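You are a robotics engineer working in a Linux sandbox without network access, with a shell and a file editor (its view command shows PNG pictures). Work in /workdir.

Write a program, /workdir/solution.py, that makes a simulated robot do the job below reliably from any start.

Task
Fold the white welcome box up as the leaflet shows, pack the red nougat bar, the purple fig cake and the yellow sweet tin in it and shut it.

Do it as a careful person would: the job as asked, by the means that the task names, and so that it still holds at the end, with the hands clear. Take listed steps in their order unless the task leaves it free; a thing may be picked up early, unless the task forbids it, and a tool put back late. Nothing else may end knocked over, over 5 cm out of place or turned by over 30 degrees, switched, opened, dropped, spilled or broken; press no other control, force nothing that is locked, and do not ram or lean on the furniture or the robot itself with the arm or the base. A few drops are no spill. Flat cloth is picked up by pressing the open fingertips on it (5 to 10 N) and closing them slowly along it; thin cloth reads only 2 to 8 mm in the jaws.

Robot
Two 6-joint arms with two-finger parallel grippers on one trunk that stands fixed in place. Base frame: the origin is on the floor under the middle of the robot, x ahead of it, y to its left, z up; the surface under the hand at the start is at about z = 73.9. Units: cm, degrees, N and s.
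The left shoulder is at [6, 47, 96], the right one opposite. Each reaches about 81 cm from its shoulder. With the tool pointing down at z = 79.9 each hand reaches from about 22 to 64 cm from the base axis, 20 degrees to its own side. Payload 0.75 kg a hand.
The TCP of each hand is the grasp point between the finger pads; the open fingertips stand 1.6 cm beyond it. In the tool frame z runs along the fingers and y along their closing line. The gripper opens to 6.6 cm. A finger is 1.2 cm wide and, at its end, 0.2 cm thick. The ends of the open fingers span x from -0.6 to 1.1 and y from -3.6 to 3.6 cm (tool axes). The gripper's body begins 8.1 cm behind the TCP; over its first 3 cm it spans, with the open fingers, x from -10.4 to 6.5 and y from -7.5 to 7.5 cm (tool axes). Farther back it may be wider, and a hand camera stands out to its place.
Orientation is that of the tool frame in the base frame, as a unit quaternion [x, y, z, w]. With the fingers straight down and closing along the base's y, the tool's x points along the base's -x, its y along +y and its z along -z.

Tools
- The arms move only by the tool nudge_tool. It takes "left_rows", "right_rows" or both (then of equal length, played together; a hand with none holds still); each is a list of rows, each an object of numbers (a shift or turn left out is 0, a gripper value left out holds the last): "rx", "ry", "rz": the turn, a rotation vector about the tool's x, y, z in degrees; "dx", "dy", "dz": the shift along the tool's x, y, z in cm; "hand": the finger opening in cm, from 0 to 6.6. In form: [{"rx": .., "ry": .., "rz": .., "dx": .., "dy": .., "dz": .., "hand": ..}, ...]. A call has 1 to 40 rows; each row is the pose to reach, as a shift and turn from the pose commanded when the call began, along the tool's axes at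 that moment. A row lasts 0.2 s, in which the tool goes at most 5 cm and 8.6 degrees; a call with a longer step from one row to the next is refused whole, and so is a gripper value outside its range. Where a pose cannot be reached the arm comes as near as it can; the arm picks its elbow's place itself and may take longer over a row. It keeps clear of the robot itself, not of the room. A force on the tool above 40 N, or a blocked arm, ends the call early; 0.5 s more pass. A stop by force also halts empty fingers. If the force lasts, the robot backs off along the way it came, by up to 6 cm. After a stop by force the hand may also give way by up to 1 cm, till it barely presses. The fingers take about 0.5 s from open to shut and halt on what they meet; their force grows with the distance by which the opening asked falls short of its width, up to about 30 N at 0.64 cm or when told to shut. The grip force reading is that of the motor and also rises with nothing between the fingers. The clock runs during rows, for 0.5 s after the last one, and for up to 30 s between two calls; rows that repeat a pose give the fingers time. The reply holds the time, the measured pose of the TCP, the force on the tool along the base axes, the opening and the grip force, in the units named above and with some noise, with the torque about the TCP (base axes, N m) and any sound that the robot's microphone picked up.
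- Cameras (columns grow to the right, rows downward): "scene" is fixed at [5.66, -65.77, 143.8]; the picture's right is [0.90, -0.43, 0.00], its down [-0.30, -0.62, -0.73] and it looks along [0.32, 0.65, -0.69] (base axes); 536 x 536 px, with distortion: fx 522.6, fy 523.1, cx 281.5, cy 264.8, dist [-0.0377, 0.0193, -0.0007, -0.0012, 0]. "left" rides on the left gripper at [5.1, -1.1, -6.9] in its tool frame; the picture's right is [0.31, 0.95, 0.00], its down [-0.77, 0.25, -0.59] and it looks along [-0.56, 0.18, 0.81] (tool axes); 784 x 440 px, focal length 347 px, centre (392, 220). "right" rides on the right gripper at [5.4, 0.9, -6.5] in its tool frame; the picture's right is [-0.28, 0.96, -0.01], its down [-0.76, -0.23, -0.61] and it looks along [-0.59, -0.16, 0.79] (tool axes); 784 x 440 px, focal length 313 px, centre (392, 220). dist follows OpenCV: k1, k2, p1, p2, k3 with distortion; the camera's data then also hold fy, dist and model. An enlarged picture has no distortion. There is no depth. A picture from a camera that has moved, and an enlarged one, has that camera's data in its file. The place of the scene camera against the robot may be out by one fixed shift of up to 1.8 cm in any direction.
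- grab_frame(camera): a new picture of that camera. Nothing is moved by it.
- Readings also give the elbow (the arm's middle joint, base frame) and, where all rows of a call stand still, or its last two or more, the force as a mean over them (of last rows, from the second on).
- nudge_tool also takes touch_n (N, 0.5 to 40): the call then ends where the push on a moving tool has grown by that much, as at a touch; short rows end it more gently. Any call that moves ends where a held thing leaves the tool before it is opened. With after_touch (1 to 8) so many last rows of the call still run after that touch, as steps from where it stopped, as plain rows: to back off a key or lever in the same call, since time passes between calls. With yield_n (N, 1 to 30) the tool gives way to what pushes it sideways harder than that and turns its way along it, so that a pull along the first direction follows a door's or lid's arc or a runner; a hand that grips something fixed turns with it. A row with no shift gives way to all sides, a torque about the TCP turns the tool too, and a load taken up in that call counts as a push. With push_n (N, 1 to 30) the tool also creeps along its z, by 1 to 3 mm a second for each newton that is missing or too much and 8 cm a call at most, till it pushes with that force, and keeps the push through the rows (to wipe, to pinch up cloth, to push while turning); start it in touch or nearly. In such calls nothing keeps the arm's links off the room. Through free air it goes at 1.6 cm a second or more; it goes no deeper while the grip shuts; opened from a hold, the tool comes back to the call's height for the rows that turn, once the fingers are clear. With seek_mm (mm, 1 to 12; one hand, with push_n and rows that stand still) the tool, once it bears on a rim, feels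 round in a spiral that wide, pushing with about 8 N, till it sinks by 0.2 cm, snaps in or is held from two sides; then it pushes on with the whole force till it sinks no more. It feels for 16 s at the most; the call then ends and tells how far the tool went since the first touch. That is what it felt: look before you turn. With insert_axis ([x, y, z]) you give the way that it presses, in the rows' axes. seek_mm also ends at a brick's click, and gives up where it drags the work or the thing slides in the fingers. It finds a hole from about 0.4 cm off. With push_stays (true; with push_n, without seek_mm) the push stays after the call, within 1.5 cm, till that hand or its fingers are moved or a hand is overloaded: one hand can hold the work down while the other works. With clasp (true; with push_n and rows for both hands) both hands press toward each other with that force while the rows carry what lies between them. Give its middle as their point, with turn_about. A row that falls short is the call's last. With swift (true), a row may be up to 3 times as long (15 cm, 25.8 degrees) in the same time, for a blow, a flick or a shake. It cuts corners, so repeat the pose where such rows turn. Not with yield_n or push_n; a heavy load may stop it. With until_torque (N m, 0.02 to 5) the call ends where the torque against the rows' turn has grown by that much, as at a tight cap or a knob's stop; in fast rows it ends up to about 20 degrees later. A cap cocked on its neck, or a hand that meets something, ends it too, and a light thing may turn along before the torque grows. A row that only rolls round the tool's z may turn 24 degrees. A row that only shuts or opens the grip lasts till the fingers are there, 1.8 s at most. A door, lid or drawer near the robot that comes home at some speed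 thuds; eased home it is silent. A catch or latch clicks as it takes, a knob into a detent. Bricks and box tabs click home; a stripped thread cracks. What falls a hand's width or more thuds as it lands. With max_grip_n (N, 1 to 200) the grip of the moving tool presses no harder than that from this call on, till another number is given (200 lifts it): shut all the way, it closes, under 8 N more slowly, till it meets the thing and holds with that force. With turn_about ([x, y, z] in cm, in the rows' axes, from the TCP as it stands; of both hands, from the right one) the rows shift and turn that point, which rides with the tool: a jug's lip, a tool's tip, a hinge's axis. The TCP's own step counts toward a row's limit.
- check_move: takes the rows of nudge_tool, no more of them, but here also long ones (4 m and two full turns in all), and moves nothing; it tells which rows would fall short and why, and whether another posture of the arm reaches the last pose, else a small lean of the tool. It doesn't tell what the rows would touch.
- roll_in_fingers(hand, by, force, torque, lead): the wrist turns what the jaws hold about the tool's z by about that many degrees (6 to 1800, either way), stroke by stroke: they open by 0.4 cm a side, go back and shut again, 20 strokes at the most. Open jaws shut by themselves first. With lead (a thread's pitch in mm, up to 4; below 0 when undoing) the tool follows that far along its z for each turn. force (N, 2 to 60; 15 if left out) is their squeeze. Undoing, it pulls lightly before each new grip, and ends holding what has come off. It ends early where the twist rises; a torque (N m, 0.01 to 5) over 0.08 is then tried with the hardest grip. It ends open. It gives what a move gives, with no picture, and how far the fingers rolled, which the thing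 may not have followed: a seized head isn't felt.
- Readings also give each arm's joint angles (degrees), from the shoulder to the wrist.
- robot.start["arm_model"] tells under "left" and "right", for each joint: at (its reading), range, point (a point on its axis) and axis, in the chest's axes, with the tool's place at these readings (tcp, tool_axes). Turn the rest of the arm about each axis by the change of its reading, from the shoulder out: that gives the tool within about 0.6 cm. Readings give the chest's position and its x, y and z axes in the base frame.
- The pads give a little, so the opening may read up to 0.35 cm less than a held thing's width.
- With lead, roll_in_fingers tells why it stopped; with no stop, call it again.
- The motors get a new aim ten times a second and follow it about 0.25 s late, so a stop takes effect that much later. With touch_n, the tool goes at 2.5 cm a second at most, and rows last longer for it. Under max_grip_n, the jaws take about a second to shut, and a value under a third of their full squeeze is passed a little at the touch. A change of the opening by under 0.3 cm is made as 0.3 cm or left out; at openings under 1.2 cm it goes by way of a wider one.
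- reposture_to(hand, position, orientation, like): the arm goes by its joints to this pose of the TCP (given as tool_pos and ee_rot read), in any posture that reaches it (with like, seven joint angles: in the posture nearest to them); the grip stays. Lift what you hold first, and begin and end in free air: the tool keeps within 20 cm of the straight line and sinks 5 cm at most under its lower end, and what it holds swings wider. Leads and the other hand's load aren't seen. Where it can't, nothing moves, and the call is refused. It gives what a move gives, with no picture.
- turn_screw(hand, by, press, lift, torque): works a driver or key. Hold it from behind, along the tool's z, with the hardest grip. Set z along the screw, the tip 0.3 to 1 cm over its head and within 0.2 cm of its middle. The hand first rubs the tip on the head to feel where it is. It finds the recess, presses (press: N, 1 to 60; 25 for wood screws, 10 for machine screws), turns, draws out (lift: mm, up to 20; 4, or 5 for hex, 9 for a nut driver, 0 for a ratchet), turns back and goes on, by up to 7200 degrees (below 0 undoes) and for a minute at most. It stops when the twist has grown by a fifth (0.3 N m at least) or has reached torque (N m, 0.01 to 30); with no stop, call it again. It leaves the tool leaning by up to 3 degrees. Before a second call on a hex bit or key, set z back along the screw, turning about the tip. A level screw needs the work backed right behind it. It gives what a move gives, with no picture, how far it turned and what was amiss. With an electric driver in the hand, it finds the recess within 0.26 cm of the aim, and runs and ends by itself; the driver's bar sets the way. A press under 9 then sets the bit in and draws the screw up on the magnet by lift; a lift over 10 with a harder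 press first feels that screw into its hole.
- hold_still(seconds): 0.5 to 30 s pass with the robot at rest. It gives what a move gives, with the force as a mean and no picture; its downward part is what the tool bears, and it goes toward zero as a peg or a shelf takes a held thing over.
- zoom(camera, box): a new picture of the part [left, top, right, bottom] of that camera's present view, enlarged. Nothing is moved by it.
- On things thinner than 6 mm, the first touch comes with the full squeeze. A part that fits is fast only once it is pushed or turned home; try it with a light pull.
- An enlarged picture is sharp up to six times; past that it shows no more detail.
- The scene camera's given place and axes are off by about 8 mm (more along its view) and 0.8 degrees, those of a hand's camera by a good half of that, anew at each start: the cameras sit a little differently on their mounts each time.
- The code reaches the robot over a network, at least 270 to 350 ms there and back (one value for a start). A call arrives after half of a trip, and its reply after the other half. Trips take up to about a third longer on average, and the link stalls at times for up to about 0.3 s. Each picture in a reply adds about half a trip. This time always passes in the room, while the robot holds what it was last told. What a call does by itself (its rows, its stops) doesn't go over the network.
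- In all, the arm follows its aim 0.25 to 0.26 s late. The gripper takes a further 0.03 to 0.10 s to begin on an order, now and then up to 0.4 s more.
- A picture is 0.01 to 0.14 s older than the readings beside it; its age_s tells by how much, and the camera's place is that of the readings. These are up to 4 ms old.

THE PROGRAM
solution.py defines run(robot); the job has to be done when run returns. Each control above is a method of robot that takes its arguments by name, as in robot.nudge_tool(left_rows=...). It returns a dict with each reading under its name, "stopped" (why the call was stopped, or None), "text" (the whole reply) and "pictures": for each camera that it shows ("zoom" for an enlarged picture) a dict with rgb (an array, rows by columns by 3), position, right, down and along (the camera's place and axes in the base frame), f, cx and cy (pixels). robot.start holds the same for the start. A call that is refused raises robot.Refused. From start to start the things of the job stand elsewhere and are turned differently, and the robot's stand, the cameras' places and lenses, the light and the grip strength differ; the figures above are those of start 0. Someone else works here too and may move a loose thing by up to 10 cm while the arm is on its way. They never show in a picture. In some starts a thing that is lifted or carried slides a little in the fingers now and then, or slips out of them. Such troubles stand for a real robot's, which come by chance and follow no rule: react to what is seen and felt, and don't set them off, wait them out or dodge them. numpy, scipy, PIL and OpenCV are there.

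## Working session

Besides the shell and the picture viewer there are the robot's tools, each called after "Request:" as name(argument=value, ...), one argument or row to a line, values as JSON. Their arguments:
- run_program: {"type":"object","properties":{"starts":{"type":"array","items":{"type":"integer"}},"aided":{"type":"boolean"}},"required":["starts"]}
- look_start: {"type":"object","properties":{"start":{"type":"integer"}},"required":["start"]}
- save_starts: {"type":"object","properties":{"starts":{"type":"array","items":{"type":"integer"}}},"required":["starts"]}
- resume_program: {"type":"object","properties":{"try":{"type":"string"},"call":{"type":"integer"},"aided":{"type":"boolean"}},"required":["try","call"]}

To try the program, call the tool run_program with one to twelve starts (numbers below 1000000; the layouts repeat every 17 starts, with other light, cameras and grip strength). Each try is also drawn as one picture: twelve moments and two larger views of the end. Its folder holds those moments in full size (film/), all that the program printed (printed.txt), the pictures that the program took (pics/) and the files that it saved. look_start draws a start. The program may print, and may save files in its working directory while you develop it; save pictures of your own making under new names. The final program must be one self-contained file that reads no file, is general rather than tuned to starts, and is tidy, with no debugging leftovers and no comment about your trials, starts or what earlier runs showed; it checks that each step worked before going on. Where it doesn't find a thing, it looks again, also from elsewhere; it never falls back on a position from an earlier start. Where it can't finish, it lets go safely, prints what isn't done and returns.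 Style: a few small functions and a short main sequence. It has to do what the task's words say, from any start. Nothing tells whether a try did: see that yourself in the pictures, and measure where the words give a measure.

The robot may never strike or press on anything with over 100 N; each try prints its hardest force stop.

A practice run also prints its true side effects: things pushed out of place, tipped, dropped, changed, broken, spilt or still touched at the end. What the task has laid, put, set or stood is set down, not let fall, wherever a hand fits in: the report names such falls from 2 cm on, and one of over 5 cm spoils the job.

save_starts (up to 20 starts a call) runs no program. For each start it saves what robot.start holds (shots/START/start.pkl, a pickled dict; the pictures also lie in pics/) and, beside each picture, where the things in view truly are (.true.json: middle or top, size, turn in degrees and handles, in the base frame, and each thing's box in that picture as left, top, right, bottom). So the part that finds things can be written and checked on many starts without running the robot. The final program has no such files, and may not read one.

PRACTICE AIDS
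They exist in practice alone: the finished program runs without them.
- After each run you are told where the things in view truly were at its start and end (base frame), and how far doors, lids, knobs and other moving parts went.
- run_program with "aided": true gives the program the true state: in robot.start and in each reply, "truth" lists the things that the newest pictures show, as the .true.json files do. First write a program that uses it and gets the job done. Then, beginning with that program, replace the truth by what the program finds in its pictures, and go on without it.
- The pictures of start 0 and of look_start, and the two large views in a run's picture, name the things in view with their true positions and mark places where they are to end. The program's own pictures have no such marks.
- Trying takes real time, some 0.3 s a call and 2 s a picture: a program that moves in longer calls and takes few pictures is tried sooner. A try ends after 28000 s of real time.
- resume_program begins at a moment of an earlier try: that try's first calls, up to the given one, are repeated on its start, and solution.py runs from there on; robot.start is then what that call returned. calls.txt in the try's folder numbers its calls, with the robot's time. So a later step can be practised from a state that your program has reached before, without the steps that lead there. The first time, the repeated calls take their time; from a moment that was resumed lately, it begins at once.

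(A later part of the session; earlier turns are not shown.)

Request:
run_program(
  starts=[401,554,520,409,500,411],
  aided=true,
)

```text
start 401: the program ran to its end; ended at 1850 s after 692 calls; force stops 0; side effects: none; picture: runs/094_start401/film.png
truly, at the start (base frame, cm): white welcome box middle [30.9, -18.3, 74.0], turned 141.0 degrees; red nougat bar middle [50.1, 22.8, 74.8], turned 39.0 degrees; white welcome box inside top [30.8, -18.4, 74.1], turned 141.0 degrees; purple fig cake middle [43.3, 8.0, 74.8], turned 11.0 degrees; yellow sweet tin middle [48.7, -1.2, 74.8], turned 70.0 degrees; white welcome box front wall middle [38.0, -9.6, 74.0], turned to -0.0 degrees (shut 90.0, open 0.0); white welcome box right front ear middle [29.7, -2.8, 74.0], turned to -0.0 degrees (shut 90.0, open 0.0); white welcome box inner wall middle [41.6, -5.1, 74.0], turned to -0.0 degrees (shut 90.0, open 0.0); white welcome box wall top middle [39.8, -7.3, 74.0], turned to -0.0 degrees (shut 90.0, open 0.0); white welcome box left side middle [39.2, -25.0, 74.0], turned to -0.0 degrees (shut 90.0, open 0.0); white welcome box left front ear middle [46.3, -16.3, 74.0], turned to -0.0 degrees (shut 90.0, open 0.0); white welcome box back wall middle [23.8, -27.0, 74.0], turned to -0.0 degrees (shut 90.0, open 0.0); white welcome box left back ear middle [32.1, -33.7, 74.0], turned to 0.0 degrees (shut 90.0, open 0.0); tennis ball middle [70.4, 8.6, 77.5], turned 7.0 degrees; blue trinket dish middle [70.4, 8.6, 74.8], turned -173.0 degrees; white welcome box lid middle [17.1, -35.3, 74.0], turned to 0.0 degrees (shut 90.0, open 0.0)
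truly, at the end (base frame, cm): white welcome box middle [35.9, 1.9, 74.0], turned -176.0 degrees; white welcome box wall top middle [35.3, 10.2, 79.1], turned to 84.8 degrees (shut 90.0, open 0.0); white welcome box front wall middle [35.3, 10.6, 76.5], turned to 89.5 degrees (shut 90.0, open 0.0); white welcome box inner wall middle [35.4, 9.9, 76.6], turned to 94.3 degrees (shut 90.0, open 0.0); white welcome box lid flap middle [35.4, 9.4, 76.3], turned to 85.1 degrees (shut 90.0, open 0.0); white welcome box lid middle [36.0, 1.2, 78.7], turned to 94.6 degrees (shut 90.0, open 0.0); white welcome box right side middle [27.8, 1.3, 76.5], turned to 89.7 degrees (shut 90.0, open 0.0); white welcome box right lid wing middle [28.5, 0.9, 76.8], turned to 95.0 degrees (shut 90.0, open 0.0); white welcome box left lid wing middle [43.5, 2.0, 76.8], turned to 94.8 degrees (shut 90.0, open 0.0); white welcome box left side middle [44.1, 2.5, 76.5], turned to 89.7 degrees (shut 90.0, open 0.0); box leaflet middle [59.4, -44.9, 87.1], turned -128.0 degrees; white welcome box back wall middle [36.6, -6.8, 76.5], turned to 87.7 degrees (shut 90.0, open 0.0); tennis ball middle [70.4, 8.6, 77.5], turned 7.0 degrees; blue trinket dish middle [70.4, 8.6, 74.8], turned -173.0 degrees
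truly, parts that move: white welcome box front wall turns from 90 (shut) to 0 (open) degrees: -0 at the start, -0.3 to 90.5 on the way, 89.5 at the end; white welcome box right front ear turns from 90 (shut) to 0 (open) degrees: -0 at the start, -12.7 to 157.8 on the way, 89.6 at the end; white welcome box inner wall turns from 90 (shut) to 0 (open) degrees: -0 at the start, -0 to 106.1 on the way, 94.3 at the end; white welcome box wall top turns from 90 (shut) to 0 (open) degrees: -0 at the start, -0.1 to 97.1 on the way, 84.8 at the end; white welcome box left side turns from 90 (shut) to 0 (open) degrees: -0 at the start, -0.1 to 140.3 on the way, 89.7 at the end; white welcome box left front ear turns from 90 (shut) to 0 (open) degrees: -0 at the start, -7.1 to 159.9 on the way, 89.6 at the end; white welcome box back wall turns from 90 (shut) to 0 (open) degrees: -0 at the start, -8.9 to 90.5 on the way, 87.7 at the end; white welcome box left back ear turns from 90 (shut) to 0 (open) degrees: 0 at the start, -7.1 to 161.3 on the way, 89.6 at the end

start 554: the program ran to its end; ended at 1893 s after 719 calls; force stops 1, the hardest at 40 N; side effects: none; picture: runs/094_start554/film.png
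truly, at the start (base frame, cm): white welcome box middle [30.9, -18.3, 73.9], turned 141.0 degrees; red nougat bar middle [50.1, 22.8, 74.7], turned 39.0 degrees; purple fig cake middle [43.3, 8.1, 74.8], turned 11.0 degrees; yellow sweet tin middle [48.7, -1.2, 74.8], turned 70.0 degrees; white welcome box left side middle [39.2, -25.0, 73.9], turned to -0.0 degrees (shut 90.0, open 0.0); white welcome box left front ear middle [46.3, -16.3, 73.9], turned to -0.0 degrees (shut 90.0, open 0.0); white welcome box front wall middle [38.0, -9.6, 73.9], turned to -0.0 degrees (shut 90.0, open 0.0); white welcome box wall top middle [39.8, -7.3, 73.9], turned to -0.0 degrees (shut 90.0, open 0.0); white welcome box left back ear middle [32.2, -33.7, 73.9], turned to 0.0 degrees (shut 90.0, open 0.0); white welcome box inner wall middle [41.6, -5.1, 73.9], turned to -0.0 degrees (shut 90.0, open 0.0); box leaflet middle [54.4, -41.0, 87.0], turned -139.0 degrees; white welcome box back wall middle [23.8, -27.0, 73.9], turned to -0.0 degrees (shut 90.0, open 0.0); white welcome box right front ear middle [29.7, -2.8, 73.9], turned to -0.0 degrees (shut 90.0, open 0.0); white welcome box right side middle [22.6, -11.5, 73.9], turned to -0.0 degrees (shut 90.0, open 0.0); white welcome box left lid wing middle [24.4, -41.7, 73.9], turned to 0.0 degrees (shut 90.0, open 0.0); white welcome box lid middle [17.1, -35.3, 73.9], turned to 0.0 degrees (shut 90.0, open 0.0)
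truly, at the end (base frame, cm): white welcome box wall top middle [35.8, 10.2, 79.0], turned to 86.6 degrees (shut 90.0, open 0.0); white welcome box front wall middle [35.7, 10.6, 76.5], turned to 89.4 degrees (shut 90.0, open 0.0); white welcome box inner wall middle [35.8, 9.9, 76.5], turned to 92.6 degrees (shut 90.0, open 0.0); white welcome box lid middle [36.2, 1.2, 78.7], turned to 94.6 degrees (shut 90.0, open 0.0); white welcome box right side middle [28.0, 1.5, 76.5], turned to 89.8 degrees (shut 90.0, open 0.0); white welcome box right lid wing middle [28.7, 1.1, 76.7], turned to 96.0 degrees (shut 90.0, open 0.0); box leaflet middle [59.0, -44.9, 87.0], turned -129.0 degrees; white welcome box left lid wing middle [43.7, 1.8, 76.7], turned to 94.4 degrees (shut 90.0, open 0.0); white welcome box left side middle [44.3, 2.3, 76.5], turned to 89.7 degrees (shut 90.0, open 0.0); white welcome box back wall middle [36.6, -6.9, 76.5], turned to 87.7 degrees (shut 90.0, open 0.0); tennis ball middle [70.3, 8.7, 77.5], turned 7.0 degrees; blue trinket dish middle [70.3, 8.7, 74.8], turned -173.0 degrees
truly, parts that move: white welcome box left side turns from 90 (shut) to 0 (open) degrees: -0 at the start, -0 to 139.1 on the way, 89.7 at the end; white welcome box left front ear turns from 90 (shut) to 0 (open) degrees: -0 at the start, -6.2 to 161.6 on the way, 89.6 at the end; white welcome box front wall turns from 90 (shut) to 0 (open) degrees: -0 at the start, -0 to 90.6 on the way, 89.4 at the end; white welcome box wall top turns from 90 (shut) to 0 (open) degrees: -0 at the start, -0.1 to 97.1 on the way, 86.6 at the end; white welcome box left back ear turns from 90 (shut) to 0 (open) degrees: 0 at the start, -6.4 to 161.4 on the way, 89.5 at the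 end; white welcome box inner wall turns from 90 (shut) to 0 (open) degrees: -0 at the start, -0 to 100.1 on the way, 92.6 at the end; white welcome box back wall turns from 90 (shut) to 0 (open) degrees: -0 at the start, -9.7 to 90.5 on the way, 87.7 at the end; white welcome box right front ear turns from 90 (shut) to 0 (open) degrees: -0 at the start, -19.7 to 160.5 on the way, 89.6 at the end

start 520: the program ran to its end; ended at 1869 s after 694 calls; force stops 0; side effects: none; picture: runs/094_start520/film.png
truly, at the start (base frame, cm): white welcome box middle [36.7, -21.0, 75.0], turned -174.0 degrees; red nougat bar middle [21.3, 21.6, 75.8], turned 84.0 degrees; white welcome box inside top [36.7, -21.2, 75.1], turned -174.0 degrees; purple fig cake middle [26.9, 6.4, 75.8], turned 56.0 degrees; yellow sweet tin middle [37.2, 3.6, 75.8], turned 115.0 degrees; white welcome box front wall middle [35.6, -9.8, 75.0], turned to -0.0 degrees (shut 90.0, open 0.0); white welcome box right front ear middle [24.9, -10.9, 75.0], turned to -0.0 degrees (shut 90.0, open 0.0); white welcome box wall top middle [35.3, -7.0, 75.0], turned to -0.0 degrees (shut 90.0, open 0.0); white welcome box right side middle [26.1, -22.1, 75.0], turned to -0.0 degrees (shut 90.0, open 0.0); white welcome box inner wall middle [35.0, -4.1, 75.0], turned to -0.0 degrees (shut 90.0, open 0.0); white welcome box left front ear middle [46.2, -8.7, 75.0], turned to -0.0 degrees (shut 90.0, open 0.0); white welcome box left side middle [47.4, -19.9, 75.0], turned to -0.0 degrees (shut 90.0, open 0.0); white welcome box back wall middle [37.9, -32.2, 75.0], turned to -0.0 degrees (shut 90.0, open 0.0); white welcome box right back ear middle [27.2, -33.2, 75.0],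 turned to 0.0 degrees (shut 90.0, open 0.0); tennis ball middle [45.6, 25.9, 78.5], turned 52.0 degrees; white welcome box left back ear middle [48.5, -31.0, 75.0], turned to 0.0 degrees (shut 90.0, open 0.0)
truly, at the end (base frame, cm): white welcome box wall top middle [35.6, 10.4, 80.1], turned to 84.9 degrees (shut 90.0, open 0.0); white welcome box front wall middle [35.6, 10.7, 77.6], turned to 89.5 degrees (shut 90.0, open 0.0); white welcome box inner wall middle [35.6, 10.0, 77.6], turned to 94.3 degrees (shut 90.0, open 0.0); tennis ball middle [45.6, 25.9, 78.5], turned 52.0 degrees; white welcome box lid middle [35.9, 1.4, 79.8], turned to 94.6 degrees (shut 90.0, open 0.0); blue trinket dish middle [45.6, 25.9, 75.8], turned -128.0 degrees; white welcome box right side middle [27.8, 1.7, 77.6], turned to 91.2 degrees (shut 90.0, open 0.0); white welcome box right lid wing middle [28.4, 1.3, 77.8], turned to 95.3 degrees (shut 90.0, open 0.0); white welcome box left lid wing middle [43.4, 1.9, 77.8], turned to 96.0 degrees (shut 90.0, open 0.0); white welcome box left side middle [44.1, 2.4, 77.6], turned to 89.7 degrees (shut 90.0, open 0.0); white welcome box back wall middle [36.2, -6.7, 77.6], turned to 87.7 degrees (shut 90.0, open 0.0); box leaflet middle [69.4, -20.4, 88.1], turned -94.0 degrees
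truly, parts that move: white welcome box front wall turns from 90 (shut) to 0 (open) degrees: -0 at the start, -0.1 to 90.6 on the way, 89.5 at the end; white welcome box right front ear turns from 90 (shut) to 0 (open) degrees: -0 at the start, -17.7 to 162.7 on the way, 89.6 at the end; white welcome box wall top turns from 90 (shut) to 0 (open) degrees: -0 at the start, -0 to 97.8 on the way, 84.9 at the end; white welcome box right side turns from 90 (shut) to 0 (open) degrees: -0 at the start, -0 to 142.8 on the way, 91.2 at the end; white welcome box inner wall turns from 90 (shut) to 0 (open) degrees: -0 at the start, -0 to 105.7 on the way, 94.3 at the end; white welcome box left front ear turns from 90 (shut) to 0 (open) degrees: -0 at the start, -8.8 to 156.4 on the way, 89.6 at the end; white welcome box left side turns from 90 (shut) to 0 (open) degrees: -0 at the start, -0.1 to 138.9 on the way, 89.7 at the end; white welcome box back wall turns from 90 (shut) to 0 (open) degrees: -0 at the start, -8.8 to 90.5 on the way, 87.7 at the end

start 409: the program ran to its end; ended at 1820 s after 683 calls; force stops 1, the hardest at 40 N; side effects: none; picture: runs/094_start409/film.png
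truly, at the start (base frame, cm): white welcome box middle [40.7, -24.0, 74.0], turned 162.0 degrees; red nougat bar middle [38.0, 25.9, 74.8], turned -131.0 degrees; white welcome box inside top [40.7, -24.1, 74.2], turned 162.0 degrees; purple fig cake middle [44.0, 9.7, 74.9], turned 175.0 degrees; yellow sweet tin middle [32.3, 7.5, 74.9], turned 10.0 degrees; white welcome box right side middle [30.5, -20.8, 74.0], turned to -0.0 degrees (shut 90.0, open 0.0); white welcome box back wall middle [37.3, -34.7, 74.0], turned to -0.0 degrees (shut 90.0, open 0.0); white welcome box left side middle [50.9, -27.2, 74.0], turned to -0.0 degrees (shut 90.0, open 0.0); white welcome box front wall middle [44.1, -13.3, 74.0], turned to -0.0 degrees (shut 90.0, open 0.0); white welcome box right back ear middle [27.1, -31.4, 74.0], turned to 0.0 degrees (shut 90.0, open 0.0); white welcome box wall top middle [45.0, -10.5, 74.0], turned to -0.0 degrees (shut 90.0, open 0.0); white welcome box left back ear middle [47.5, -37.9, 74.0], turned to 0.0 degrees (shut 90.0, open 0.0); white welcome box right front ear middle [33.9, -10.0, 74.0], turned to -0.0 degrees (shut 90.0, open 0.0); white welcome box left front ear middle [54.3, -16.5, 74.0], turned to -0.0 degrees (shut 90.0, open 0.0); white welcome box inner wall middle [45.8, -7.8, 74.0], turned to -0.0 degrees (shut 90.0, open 0.0); white welcome box lid middle [34.1, -44.9, 74.0], turned to 0.0 degrees (shut 90.0, open 0.0)
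truly, at the end (base frame, cm): white welcome box wall top middle [36.5, 9.8, 79.1], turned to 86.2 degrees (shut 90.0, open 0.0); white welcome box front wall middle [36.5, 10.1, 76.6], turned to 89.5 degrees (shut 90.0, open 0.0); white welcome box inner wall middle [36.5, 9.4, 76.6], turned to 93.0 degrees (shut 90.0, open 0.0); white welcome box lid middle [36.7, 0.7, 78.8], turned to 94.6 degrees (shut 90.0, open 0.0); white welcome box right side middle [28.5, 1.3, 76.6], turned to 90.1 degrees (shut 90.0, open 0.0); white welcome box right lid wing middle [29.1, 0.8, 76.8], turned to 95.8 degrees (shut 90.0, open 0.0); white welcome box left lid wing middle [44.1, 1.0, 76.8], turned to 95.9 degrees (shut 90.0, open 0.0); white welcome box left side middle [44.8, 1.5, 76.6], turned to 89.7 degrees (shut 90.0, open 0.0); white welcome box back wall middle [36.8, -7.4, 76.6], turned to 87.7 degrees (shut 90.0, open 0.0); tennis ball middle [60.6, 10.1, 77.6], turned 108.0 degrees; blue trinket dish middle [60.6, 10.1, 74.9], turned -72.0 degrees; box leaflet middle [73.9, -24.2, 87.1], turned -84.0 degrees
truly, parts that move: white welcome box right side turns from 90 (shut) to 0 (open) degrees: -0 at the start, -0.1 to 143 on the way, 90.1 at the end; white welcome box back wall turns from 90 (shut) to 0 (open) degrees: -0 at the start, -9.4 to 90.5 on the way, 87.7 at the end; white welcome box left side turns from 90 (shut) to 0 (open) degrees: -0 at the start, -0.1 to 142.3 on the way, 89.7 at the end; white welcome box front wall turns from 90 (shut) to 0 (open) degrees: -0 at the start, -0.3 to 90.5 on the way, 89.5 at the end; white welcome box right back ear turns from 90 (shut) to 0 (open) degrees: 0 at the start, -19.8 to 156.9 on the way, 89.5 at the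 end; white welcome box wall top turns from 90 (shut) to 0 (open) degrees: -0 at the start, -0.1 to 97.5 on the way, 86.2 at the end; white welcome box left back ear turns from 90 (shut) to 0 (open) degrees: 0 at the start, -12.6 to 161.6 on the way, 89.5 at the end; white welcome box right front ear turns from 90 (shut) to 0 (open) degrees: -0 at the start, -19.3 to 162.4 on the way, 89.6 at the end

start 500: the program ran to its end; ended at 1779 s after 660 calls; force stops 0; side effects: none; picture: runs/094_start500/film.png
truly, at the start (base frame, cm): white welcome box middle [39.5, -11.7, 74.3], turned -158.0 degrees; red nougat bar middle [31.3, 29.9, 75.1], turned -54.0 degrees; white welcome box inside top [39.6, -11.9, 74.4], turned -158.0 degrees; purple fig cake middle [51.3, 29.6, 75.1], turned 109.0 degrees; yellow sweet tin middle [46.8, 17.5, 75.1], turned 78.0 degrees; white welcome box right front ear middle [25.4, -5.2, 74.3], turned to -0.0 degrees (shut 90.0, open 0.0); white welcome box front wall middle [35.4, -1.3, 74.3], turned to -0.0 degrees (shut 90.0, open 0.0); white welcome box right side middle [29.5, -15.7, 74.3], turned to 0.0 degrees (shut 90.0, open 0.0); white welcome box wall top middle [34.3, 1.4, 74.3], turned to -0.0 degrees (shut 90.0, open 0.0); white welcome box inner wall middle [33.2, 4.0, 74.3], turned to -0.0 degrees (shut 90.0, open 0.0); white welcome box left front ear middle [45.3, 2.7, 74.3], turned to -0.0 degrees (shut 90.0, open 0.0); white welcome box right back ear middle [33.7, -26.1, 74.3], turned to 0.0 degrees (shut 90.0, open 0.0); white welcome box left side middle [49.5, -7.8, 74.3], turned to -0.0 degrees (shut 90.0, open 0.0); white welcome box back wall middle [43.6, -22.2, 74.3],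 turned to -0.0 degrees (shut 90.0, open 0.0); white welcome box left back ear middle [53.6, -18.2, 74.3], turned to 0.0 degrees (shut 90.0, open 0.0); tennis ball middle [67.7, 26.3, 77.8], turned 116.0 degrees
truly, at the end (base frame, cm): white welcome box middle [36.6, 2.1, 74.3], turned -179.0 degrees; white welcome box wall top middle [36.5, 10.5, 79.4], turned to 88.1 degrees (shut 90.0, open 0.0); white welcome box front wall middle [36.5, 10.8, 76.9], turned to 89.4 degrees (shut 90.0, open 0.0); white welcome box inner wall middle [36.5, 10.1, 76.9], turned to 91.1 degrees (shut 90.0, open 0.0); white welcome box lid middle [36.6, 1.4, 79.1], turned to 94.6 degrees (shut 90.0, open 0.0); white welcome box right side middle [28.4, 2.0, 76.9], turned to 89.7 degrees (shut 90.0, open 0.0); white welcome box right lid wing middle [29.1, 1.5, 77.1], turned to 95.6 degrees (shut 90.0, open 0.0); white welcome box left side middle [44.8, 2.2, 76.9], turned to 89.6 degrees (shut 90.0, open 0.0); white welcome box back wall middle [36.7, -6.7, 76.9], turned to 87.7 degrees (shut 90.0, open 0.0); tennis ball middle [67.7, 26.3, 77.8], turned 116.0 degrees; blue trinket dish middle [67.7, 26.3, 75.1], turned -64.0 degrees
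truly, parts that move: white welcome box right front ear turns from 90 (shut) to 0 (open) degrees: -0 at the start, -17.2 to 163.6 on the way, 89.6 at the end; white welcome box front wall turns from 90 (shut) to 0 (open) degrees: -0 at the start, -0.2 to 90.6 on the way, 89.4 at the end; white welcome box right side turns from 90 (shut) to 0 (open) degrees: 0 at the start, -0.1 to 142.8 on the way, 89.7 at the end; white welcome box wall top turns from 90 (shut) to 0 (open) degrees: -0 at the start, -0.1 to 97.4 on the way, 88.1 at the end; white welcome box inner wall turns from 90 (shut) to 0 (open) degrees: -0 at the start, -0.1 to 102.4 on the way, 91.1 at the end; white welcome box left front ear turns from 90 (shut) to 0 (open) degrees: -0 at the start, -17.7 to 156.7 on the way, 89.6 at the end; white welcome box right back ear turns from 90 (shut) to 0 (open) degrees: 0 at the start, -19 to 154.5 on the way, 89.5 at the end; white welcome box left side turns from 90 (shut) to 0 (open) degrees: -0 at the start, -0.4 to 143 on the way, 89.6 at the end

start 411: the program ran to its end; ended at 1885 s after 687 calls; force stops 1, the hardest at 40 N; side effects: none; picture: runs/094_start411/film.png
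truly, at the start (base frame, cm): white welcome box middle [31.2, -18.4, 73.3], turned 170.0 degrees; red nougat bar middle [22.5, 12.9, 74.1], turned 67.0 degrees; white welcome box inside top [31.2, -18.6, 73.5], turned 170.0 degrees; purple fig cake middle [37.6, 10.1, 74.2], turned 109.0 degrees; yellow sweet tin middle [40.5, 21.8, 74.2], turned 32.0 degrees; tennis ball middle [50.6, 12.6, 76.9], turned 104.0 degrees; blue trinket dish middle [50.6, 12.6, 74.2], turned -76.0 degrees; white welcome box inner wall middle [34.2, -1.7, 73.3], turned to -0.0 degrees (shut 90.0, open 0.0); white welcome box front wall middle [33.2, -7.4, 73.3], turned to -0.0 degrees (shut 90.0, open 0.0); white welcome box right side middle [20.6, -16.5, 73.3], turned to -0.0 degrees (shut 90.0, open 0.0); white welcome box left side middle [41.7, -20.3, 73.3], turned to -0.0 degrees (shut 90.0, open 0.0); white welcome box wall top middle [33.7, -4.5, 73.3], turned to -0.0 degrees (shut 90.0, open 0.0); white welcome box back wall middle [29.2, -29.4, 73.3], turned to -0.0 degrees (shut 90.0, open 0.0); white welcome box right front ear middle [22.7, -5.4, 73.3], turned to -0.0 degrees (shut 90.0, open 0.0); white welcome box left front ear middle [43.7, -9.3, 73.3], turned to -0.0 degrees (shut 90.0, open 0.0); white welcome box right back ear middle [18.6, -27.5, 73.3], turned to 0.0 degrees (shut 90.0, open 0.0)
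truly, at the end (base frame, cm): white welcome box wall top middle [35.3, 11.1, 78.5], turned to 86.8 degrees (shut 90.0, open 0.0); white welcome box front wall middle [35.3, 11.5, 75.9], turned to 89.4 degrees (shut 90.0, open 0.0); white welcome box inner wall middle [35.3, 10.7, 76.0], turned to 92.4 degrees (shut 90.0, open 0.0); white welcome box lid middle [35.6, 2.1, 78.1], turned to 94.6 degrees (shut 90.0, open 0.0); white welcome box right side middle [27.5, 2.5, 75.9], turned to 89.6 degrees (shut 90.0, open 0.0); white welcome box right lid wing middle [28.1, 2.1, 76.1], turned to 95.5 degrees (shut 90.0, open 0.0); tennis ball middle [50.6, 12.6, 76.9], turned 104.0 degrees; box leaflet middle [59.4, -30.4, 86.4], turned -93.0 degrees; white welcome box left lid wing middle [43.1, 2.6, 76.1], turned to 96.6 degrees (shut 90.0, open 0.0); white welcome box left side middle [43.8, 3.1, 75.9], turned to 89.6 degrees (shut 90.0, open 0.0); blue trinket dish middle [50.6, 12.6, 74.2], turned -76.0 degrees; white welcome box back wall middle [35.9, -6.0, 75.9], turned to 87.7 degrees (shut 90.0, open 0.0)
truly, parts that move: white welcome box inner wall turns from 90 (shut) to 0 (open) degrees: -0 at the start, -0 to 108.5 on the way, 92.4 at the end; white welcome box front wall turns from 90 (shut) to 0 (open) degrees: -0 at the start, -0.3 to 90.6 on the way, 89.4 at the end; white welcome box right side turns from 90 (shut) to 0 (open) degrees: -0 at the start, -0 to 137.9 on the way, 89.6 at the end; white welcome box left side turns from 90 (shut) to 0 (open) degrees: -0 at the start, -0.2 to 141.7 on the way, 89.6 at the end; white welcome box wall top turns from 90 (shut) to 0 (open) degrees: -0 at the start, -0 to 97.7 on the way, 86.8 at the end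; white welcome box back wall turns from 90 (shut) to 0 (open) degrees: -0 at the start, -8.3 to 90.5 on the way, 87.7 at the end; white welcome box right front ear turns from 90 (shut) to 0 (open) degrees: -0 at the start, -7.2 to 161.3 on the way, 89.6 at the end; white welcome box left front ear turns from 90 (shut) to 0 (open) degrees: -0 at the start, -14.5 to 161.4 on the way, 89.6 at the end
```

```bash
cd /workdir && ls && grep -n MOVED runs/094_start554/log.txt | head -40; grep -n MOVED runs/094_start401/log.txt | head -40
```

```text
my
pics
runs
shots
solution.py
src
src_old
start0
81:   !! MOVED box leaflet 96 [54.4, -41.0, 87.0] 144 [55.0, -41.5, 87.0]
100:   !! MOVED box leaflet 175 [55.0, -41.5, 87.0] 184 [55.3, -41.8, 87.0]
106:   !! MOVED box leaflet 187 [55.3, -41.8, 87.0] 196 [55.9, -42.4, 87.0]
124:   !! MOVED box leaflet 236 [56.0, -42.5, 87.0] 241 [56.5, -42.9, 87.0]
136:   !! MOVED box leaflet 262 [56.7, -43.1, 87.0] 267 [57.0, -43.3, 87.0]
145:   !! MOVED box leaflet 270 [57.0, -43.3, 87.0] 289 [57.9, -44.2, 87.0]
154:   !! MOVED box leaflet 293 [57.9, -44.2, 87.0] 311 [58.9, -44.7, 87.0]
83:   !! MOVED box leaflet 97 [54.4, -41.0, 87.1] 145 [54.9, -41.5, 87.1]
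103:   !! MOVED box leaflet 177 [54.9, -41.5, 87.1] 186 [55.3, -41.8, 87.1]
109:   !! MOVED box leaflet 189 [55.3, -41.8, 87.1] 198 [56.2, -42.6, 87.1]
124:   !! MOVED box leaflet 232 [56.3, -42.7, 87.1] 237 [56.9, -43.3, 87.1]
136:   !! MOVED box leaflet 259 [57.0, -43.4, 87.1] 264 [57.3, -43.5, 87.1]
146:   !! MOVED box leaflet 267 [57.3, -43.5, 87.1] 287 [58.3, -44.5, 87.1]
151:   !! MOVED box leaflet 289 [58.3, -44.5, 87.1] 299 [58.8, -44.7, 87.1]
160:   !! MOVED box leaflet 302 [58.8, -44.7, 87.1] 320 [59.3, -44.9, 87.1]
```

```bash
cd /workdir && cat src/h_main.py && wc -l src/*.py
```

```text
# ---------------------------------------------------------------- getting ready

class Survey:
    """Calibrates the arms on the flat blank and finds where that lies, from all views taken so far."""
    SPREAD = np.array([0.7, 0.6, 0.6, 2, 2, 3, 0.5, 0.5, 0.5, 0.4, 0.4, 1, 0.9, 0.9, 0.9])
    POSES = [(90, 30, 18), (135, 10, 14), (45, 10, 14), (180, 20, 14),              # camera's bearing, lean, height
             (225, 25, 10), (270, 0, 14), (270, 40, 9), (315, 30, 10), (0, 0, 16), (180, 35, 10), (90, 15, 10)]

    def __init__(self, rig):
        self.rig, self.z, self.places, self.views = rig, 74., [], []
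        self.brightest = dict.fromkeys(HANDS, 0)

    @property
    def blank(self):
        x, y, turn = self.places[-1]
        return pose(rot(z=turn), [x, y, self.z])

    def moved_to(self, T):
        self.places.append(np.array([*T[:2, 3], atan2(T[1, 0], T[0, 0])]))

    def add(self, arm, view):
        """Take a view in; if the blank does not show where it was, it is sought anywhere."""
        self.brightest[arm.name] = np.maximum(self.brightest[arm.name], view.rgb.mean(2))
        camera, information, share = camera_over_blank(view, self.blank) if self.places else (None, None, 0)
        if share < 0.6:
            camera, information, share = camera_over_blank(view, find_blank(view, self.z))
        if share < 0.6:
            log('~survey miss', arm.name, share)  # DEV
            return False
        slack = 7 if sum(v[0] is arm for v in self.views) < 2 else 2.5
        if not self.places or norm(apply(view.T @ inv(camera) - self.blank, [[0, 8, 0], [0, -8, 0]]), axis=1).max() > slack:
            log('new place', (view.T @ inv(camera))[:3, 3])  # DEV
            self.moved_to(view.T @ inv(camera))
        log('~survey', arm.name, round(share, 2), rotvec(inv(self.blank @ camera) @ view.T), (self.blank @ camera - view.T)[:3, 3])  # DEV
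        noise = 2 * inv(information + 1e-3 * np.eye(6)) + np.diag([0.12] * 3 + [0.05] * 3) ** 2
        self.views.append((arm, arm.q, len(self.places) - 1, camera, np.linalg.cholesky(inv(noise)).T))
        self.solve()
        return True

    def solve(self):
        def misfit(x):
            errors, places = dict(zip(HANDS, x[:30].reshape(2, 15))), x[31:].reshape(-1, 3)
            out = [x[:30] / np.tile(self.SPREAD, 2), [x[30] - 74], (places - self.places).ravel() / 20]
            for arm, q, place, camera, weight in self.views:
                blank = pose(rot(z=places[place, 2]), [*places[place, :2], x[30]])
                D = inv(blank @ camera) @ arm.true_tool(q, errors[arm.name]) @ arm.mount
                r = weight @ np.r_[rotvec(D), D[:3, 3]]
                out.append(r / (1 + r @ r / 30) ** 0.25)
            return np.concatenate(out)

        left, right = self.rig.arms.values()
        x = least_squares(misfit, np.r_[left.errors, right.errors, self.z, np.ravel(self.places)], method='lm', ftol=1e-4).x
        left.errors, right.errors, self.z, self.places = x[:15], x[15:30], x[30], list(x[31:].reshape(-1, 3))

    def tour(self, hand, wanted):
        """Look at the blank from several sides with one hand, find its fingertips and take it out of the way."""
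        arm, side, good = self.rig.arms[hand], OWN_SIDE[hand], 0
        for bearing, lean, height in self.POSES * 2:
            x, y, z = self.blank[:3, 3]
            toward = np.array([cos(bearing), side * sin(bearing), 0])
            R = aim(0.2 * toward + [0.1, -side * sin(lean) / cos(lean), -1], toward)
            along, eye = R @ arm.mount[:3, 2], R @ (arm.mount[:3, 3] - TIP)
            target = [np.clip(x, 33, 36), side * max(side * y + 2, -5), z]
            T = pose(R, (target - eye + 0.8 * along * (height + eye[2]) / along[2]) * [1, 1, 0] + (z + height) * UP)
            if arm.reaches(T):
                self.rig.travel(hand, [T], OPEN, z + 12)
                view = self.rig.view(hand)
                good += self.add(arm, view)
                tip = find_fingertips(view, self.brightest[hand], arm) if good >= wanted else None
                if tip is not None:
                    arm.tip = tip
                    return stand_by(self.rig, hand)
        raise Failed(f'the {hand} hand cannot be calibrated')


def get_ready(rig):
    """Find the blank, clear the table round it, slide it to the middle and calibrate both arms on it."""
    survey = Survey(rig)
    stand_by(rig, 'left')
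    lookouts = [((33, -20, 42), (38, -18)), ((30, -35, 36), (36, -28)), ((28, -12, 32), (34, -5))]
    if not any(survey.add(rig.arms['right'], view_from(rig, 'right', *lookout, survey.z)) for lookout in lookouts):
        raise Failed('the flat box cannot be found')
    for hand in ('right', 'left'):
        survey.tour(hand, 4)
    clear_table(rig, survey.z - HALF)
    stand_by(rig, 'left')
    box = Box(survey.blank)
    look(rig, box, ['right'])
    feel_card(rig, box, 'right')
    place(rig, box, 34, -10)
    survey.moved_to(box.T)
    for hand in ('right', 'left'):
        survey.tour(hand, 9)
    box.T = survey.blank
    residuals(survey)  # DEV
    feel_card(rig, box, 'left')
    stand_by(rig, 'left')
    feel_card(rig, box, 'right')
    return box


# ---------------------------------------------------------------- the job

STEPS = [('fold the sides up', fold_sides), ('fold the ears in', fold_ears), ('roll the front wall over', fold_front),
         ('fold the wings and the flap in', crease_lid), ('raise the back wall and the lid', raise_lid),
         ('pack the sweets', pack), ('shut the lid', shut_lid)]


def run(robot):
    rig, to_do = Rig(robot), list(STEPS)
    try:
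        box = get_ready(rig)
        while to_do:
            to_do[0][1](rig, box)
            to_do.pop(0)
    except (Failed, robot.Refused) as why:
        let_go(rig)
        print(f'Stopped, as {why}. Not done:', ', '.join(name for name, _ in to_do))
    else:
        print('The box is folded, packed and shut.')
   90 src/a_geom.py
  264 src/b_arm.py
  112 src/c_box.py
  155 src/d_see.py
  167 src/e_track.py
  550 src/f_fold.py
  161 src/g_sweets.py
  120 src/h_main.py
 1619 total
```

```bash
cd /workdir && sed -n 60,175p runs/094_start554/log.txt | cut -c1-200; ls runs/094_start554; cat runs/094_start554/printed.txt | tail -20
```

```text
~pin left 9.0 0.08 [-6.0, 8.1, 9.9]
~drag ['right', 'left'] [ 34. -10.]
  see #98 0.93 [ 33.86 -10.49] -15.2 err [ 0.7 -0.3] 
~pin right 9.0 -0.01 [3.5, 2.7, 12.0]
~pin left 9.0 -0.04 [-1.9, 1.9, 8.0]
~drag ['right', 'left'] [ 34. -10.]
  see #108 0.92 [34.6  -9.78] -4.9 err [ 0.7 -0.4] 
~pin right 9.0 -0.04 [1.1, 1.0, 10.1]
~pin left 9.0 -0.04 [-1.5, 2.3, 12.7]
~drag ['right', 'left'] [ 34. -10.]
  see #118 0.91 [34.43 -9.72] -2.3 err [ 0.7 -0.4] 
~survey right 0.99 [-0.15  0.33  0.42] [-0.19  0.08  0.12]
~survey right 0.83 [ 0.33  0.22 -0.01] [-0.1  -0.1   0.05]
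~survey right 0.95 [-0.37  0.29  0.18] [-0.18  0.02  0.13]
~survey right 0.92 [ 0.93 -0.01  0.13] [-0.26  0.25 -0.2 ]
~survey right 0.83 [-0.45  0.64  0.24] [ 0.56 -0.08  0.18]
~survey right 0.88 [0.22 0.37 0.23] [ 0.29 -0.    0.03]
~survey right 0.79 [-0.12 -0.15  0.42] [ 0.1  -0.11  0.06]
~survey right 0.82 [ 0.56 -0.3   0.36] [ 0.14  0.28 -0.05]
~survey right 0.87 [ 0.36 -0.32 -0.06] [ 0.22  0.11 -0.06]
tip right [ 0.03 -0.18  0.24] [ 0.14  0.43 -0.12 -0.39]
   !! MOVED box leaflet 96 [54.4, -41.0, 87.0] 144 [55.0, -41.5, 87.0]
~survey left 0.95 [-0.34  0.08  0.18] [ 0.23 -0.    0.48]
~survey left 0.88 [-0.66 -0.45  0.21] [ 0.08 -0.28  0.51]
~survey left 0.94 [-0.18  0.33  0.12] [ 0.28 -0.08  0.31]
~survey left 0.91 [-0.21 -0.01 -0.03] [0.07 0.08 0.09]
~survey left 0.81 [ 0.16 -0.76  0.22] [ 0.25 -0.16  0.13]
~survey left 0.84 [-0.33 -0.19 -0.18] [ 0.11  0.2  -0.01]
~survey left 0.95 [-0.34  0.32 -0.1 ] [ 0.15 -0.06  0.17]
~survey left 0.95 [ 0.58 -0.22  0.35] [ 0.29  0.09 -0.22]
~survey left 0.91 [0.03 0.21 0.01] [-0.01  0.04 -0.15]
tip left [ 0.35 -0.81 -0.68] [ 0.01 -0.04 -0.01  0.04]
resid left 9 [0.07 0.07 0.1  0.37] [-0.59  0.12 -0.17  2.72 -1.75 -0.35]
resid right 9 [0.14 0.08 0.08 0.49] [ 0.04  0.45 -0.19 -1.96 -0.82  1.2 ]
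~pin left 14 0.09 [-3.3, 4.4, 15.4]
~pin right 14 0.29 [2.7, -0.3, 23.3]
~pin right 14 0.0 [5.4, 3.6, 10.8]
CHECKPOINT 0 call 179 time 417.4
~pin right 13.5 -0.01 [1.3, 2.6, 13.7]
~drag ['right'] [ 33.5 -14. ]
   !! MOVED box leaflet 175 [55.0, -41.5, 87.0] 184 [55.3, -41.8, 87.0]
  see #185 1.00 [ 33.65 -13.22] -7.3 err [ 0.6 -0.3] 
~pin right 9.0 0.05 [3.6, 0.7, 14.5]
~pin left 9.0 0.01 [-4.3, 4.0, 11.3]
~drag ['right', 'left'] [ 33.5 -14. ]
  see #195 0.92 [ 33.81 -13.47] -3.4 err [ 0.7 -0.3] 
   !! MOVED box leaflet 187 [55.3, -41.8, 87.0] 196 [55.9, -42.4, 87.0]
prise back ear+ [-0.08 -0.18 -0.02] w 5.67 8.4 
~pin left 16 0.05 [5.9, -8.3, 10.1]
~lift off [ 0.02  0.   -0.11] [-0.02 -0.12  0.05]
  see #208 0.99 [ 33.59 -13.12] -2.9 err [ 0.6 -0.4] side+=-1 backE+=22
prise side+ [-0.29 -0.   -0.06] w 4.67 6.4 
~pin left 16 0.05 [0.5, -1.2, 11.8]
~lift off [-0.04  0.09 -0.01] [-0.03 -0.05  0.05]
  see #219 0.91 [ 32.42 -13.32] -1.5 err [ 0.6 -0.4] side+=22 backE+=23
~pin right 13.5 -0.01 [0.4, 0.2, 15.8]
~drag ['right'] [ 33.5 -14. ]
  see #225 0.97 [ 33.21 -13.52] -1.7 err [ 0.6 -0.3] 
prise side+ [-0.08  0.1  -0.05] w 4.51 0.2 
~pin left 16 0.02 [-0.4, 0.8, 12.7]
~lift off [0.06 0.06 0.06] [ 0.12 -0.05  0.02]
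  see #236 0.88 [ 32.39 -13.87] -1.9 err [ 0.7 -0.4] side+=38 backE+=23
~pin right 13.5 0.0 [-1.1, -2.4, 16.0]
~drag ['right'] [ 34.2 -15.5]
   !! MOVED box leaflet 236 [56.0, -42.5, 87.0] 241 [56.5, -42.9, 87.0]
  see #242 0.96 [ 34.03 -14.66] -3.3 err [ 0.6 -0.4] 
over side+ 135  1.13 [4.3, 2.7, 20.2]
  see #248 0.88 [ 32.65 -14.81] -2.9 err [ 0.6 -0.4] side+=66 backE+=11
~pin right 13.5 -0.01 [0.2, 0.3, 14.5]
~drag ['right'] [ 34.2 -15.5]
  see #254 0.93 [ 34.1  -15.16] -3.5 err [ 0.7 -0.4] 
   !! 257 stopped in row 22 (right hand): the held thing left the tool; the commanded pose is now the measured one
over side+ 150  1.92 [3.4, -3.4, 16.5]
  see #262 0.89 [ 33.38 -15.14] -3.2 err [ 0.7 -0.3] side+=78 backE+=3
~pin right 13.5 0.02 [1.7, 3.4, 12.1]
~drag ['right'] [ 37.5 -14. ]
   !! MOVED box leaflet 262 [56.7, -43.1, 87.0] 267 [57.0, -43.3, 87.0]
  see #268 0.92 [ 37.43 -13.95] -8.4 err [ 0.6 -0.4] 
~pin right 9.0 0.02 [3.9, 2.5, 12.0]
~pin left 9.0 0.01 [4.9, -4.5, 11.3]
~drag ['right', 'left'] [ 37.5 -14. ]
  see #278 0.86 [ 37.81 -13.57] -2.7 err [ 0.7 -0.3] 
prise back ear- [-0.05 -0.06 -0.01] w 5.78 8.6 
~pin left 16 0.05 [7.9, -10.4, 10.0]
~lift off [ 0.04  0.08 -0.06] [ 0.04 -0.04  0.05]
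   !! MOVED box leaflet 270 [57.0, -43.3, 87.0] 289 [57.9, -44.2, 87.0]
  see #291 0.88 [ 38.06 -13.55] -4.0 err [ 0.8 -0.4] side-=1 backE-=25
~pin right 9.0 0.0 [2.5, 1.1, 9.4]
~pin left 9.0 0.03 [0.5, 0.3, 9.2]
~drag ['right', 'left'] [ 37.5 -14. ]
  see #301 0.83 [ 37.8  -13.58] -1.5 err [ 0.7 -0.2] 
prise side- [-0.08  0.13  0.03] w 5.02 9.6 
~pin left 16 0.07 [2.1, -2.9, 10.1]
~lift off [ 0.03 -0.04 -0.02] [-0.07 -0.07  0.06]
   !! MOVED box leaflet 293 [57.9, -44.2, 87.0] 311 [58.9, -44.7, 87.0]
  see #312 0.92 [ 38.64 -13.91] -2.0 err [ 0.7 -0.4] side-=25 backE-=25
~pin right 13.5 -0.01 [2.1, 1.8, 13.9]
~drag ['right'] [ 37.5 -14. ]
  see #318 0.92 [ 37.42 -14.15] -1.8 err [ 0.7 -0.4] 
prise side- [-0.04  0.07  0.02] w 4.32 0.0 
   !! 322 stopped in row 2 (right hand): the force on the tool passed its limit at 40 N (the readings are from after the stop); the commanded pose is now the measured one
~pin left 16 0.02 [2.3, -2.5, 9.9]
~lift off [ 0.05  0.04 -0.01] [ 0.05 -0.05  0.02]
  see #332 0.84 [ 37.77 -14.44] -4.0 err [ 0.8 -0.2] side-=45 backE-=25
over side- 135  1.43 [-12.6, -9.7, 23.0]
  see #338 0.80 [ 38.64 -14.61] -4.9 err [ 0.6 -0.3] side-=68 backE-=12
~pin right 9.0 0.04 [4.2, 0.8, 14.8]
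~pin left 9.0 0.01 [0.8, 1.3, 11.1]
~drag ['right', 'left'] [ 37.  -15.5]
  see #348 0.76 [ 37.41 -15.08] -2.0 err [ 0.7 -0.1] 
over side- 150  1.73 [-1.4, -0.1, 23.1]
  see #354 0.90 [ 39.52 -15.28] -6.3 err [ 0.7 -0.3] side-=72 backE-=4
~pin right 9.0 0.01 [3.0, 1.8, 13.7]
~pin left 9.0 0.02 [-0.6, 0.9, 8.5]
~drag ['right', 'left'] [ 37.  -15.5]
  see #364 0.79 [ 37.55 -15.14] -2.0 err [ 0.7 -0.1] 
calls.txt
ck_0.pkl
ck_1.pkl
ck_2.pkl
ck_3.pkl
ck_4.pkl
ck_5.pkl
ck_6.pkl
ck_7.pkl
film
film.png
forces.txt
log.txt
pics
printed.txt
servo.txt
solution.py
tracks.pkl
views.txt
```

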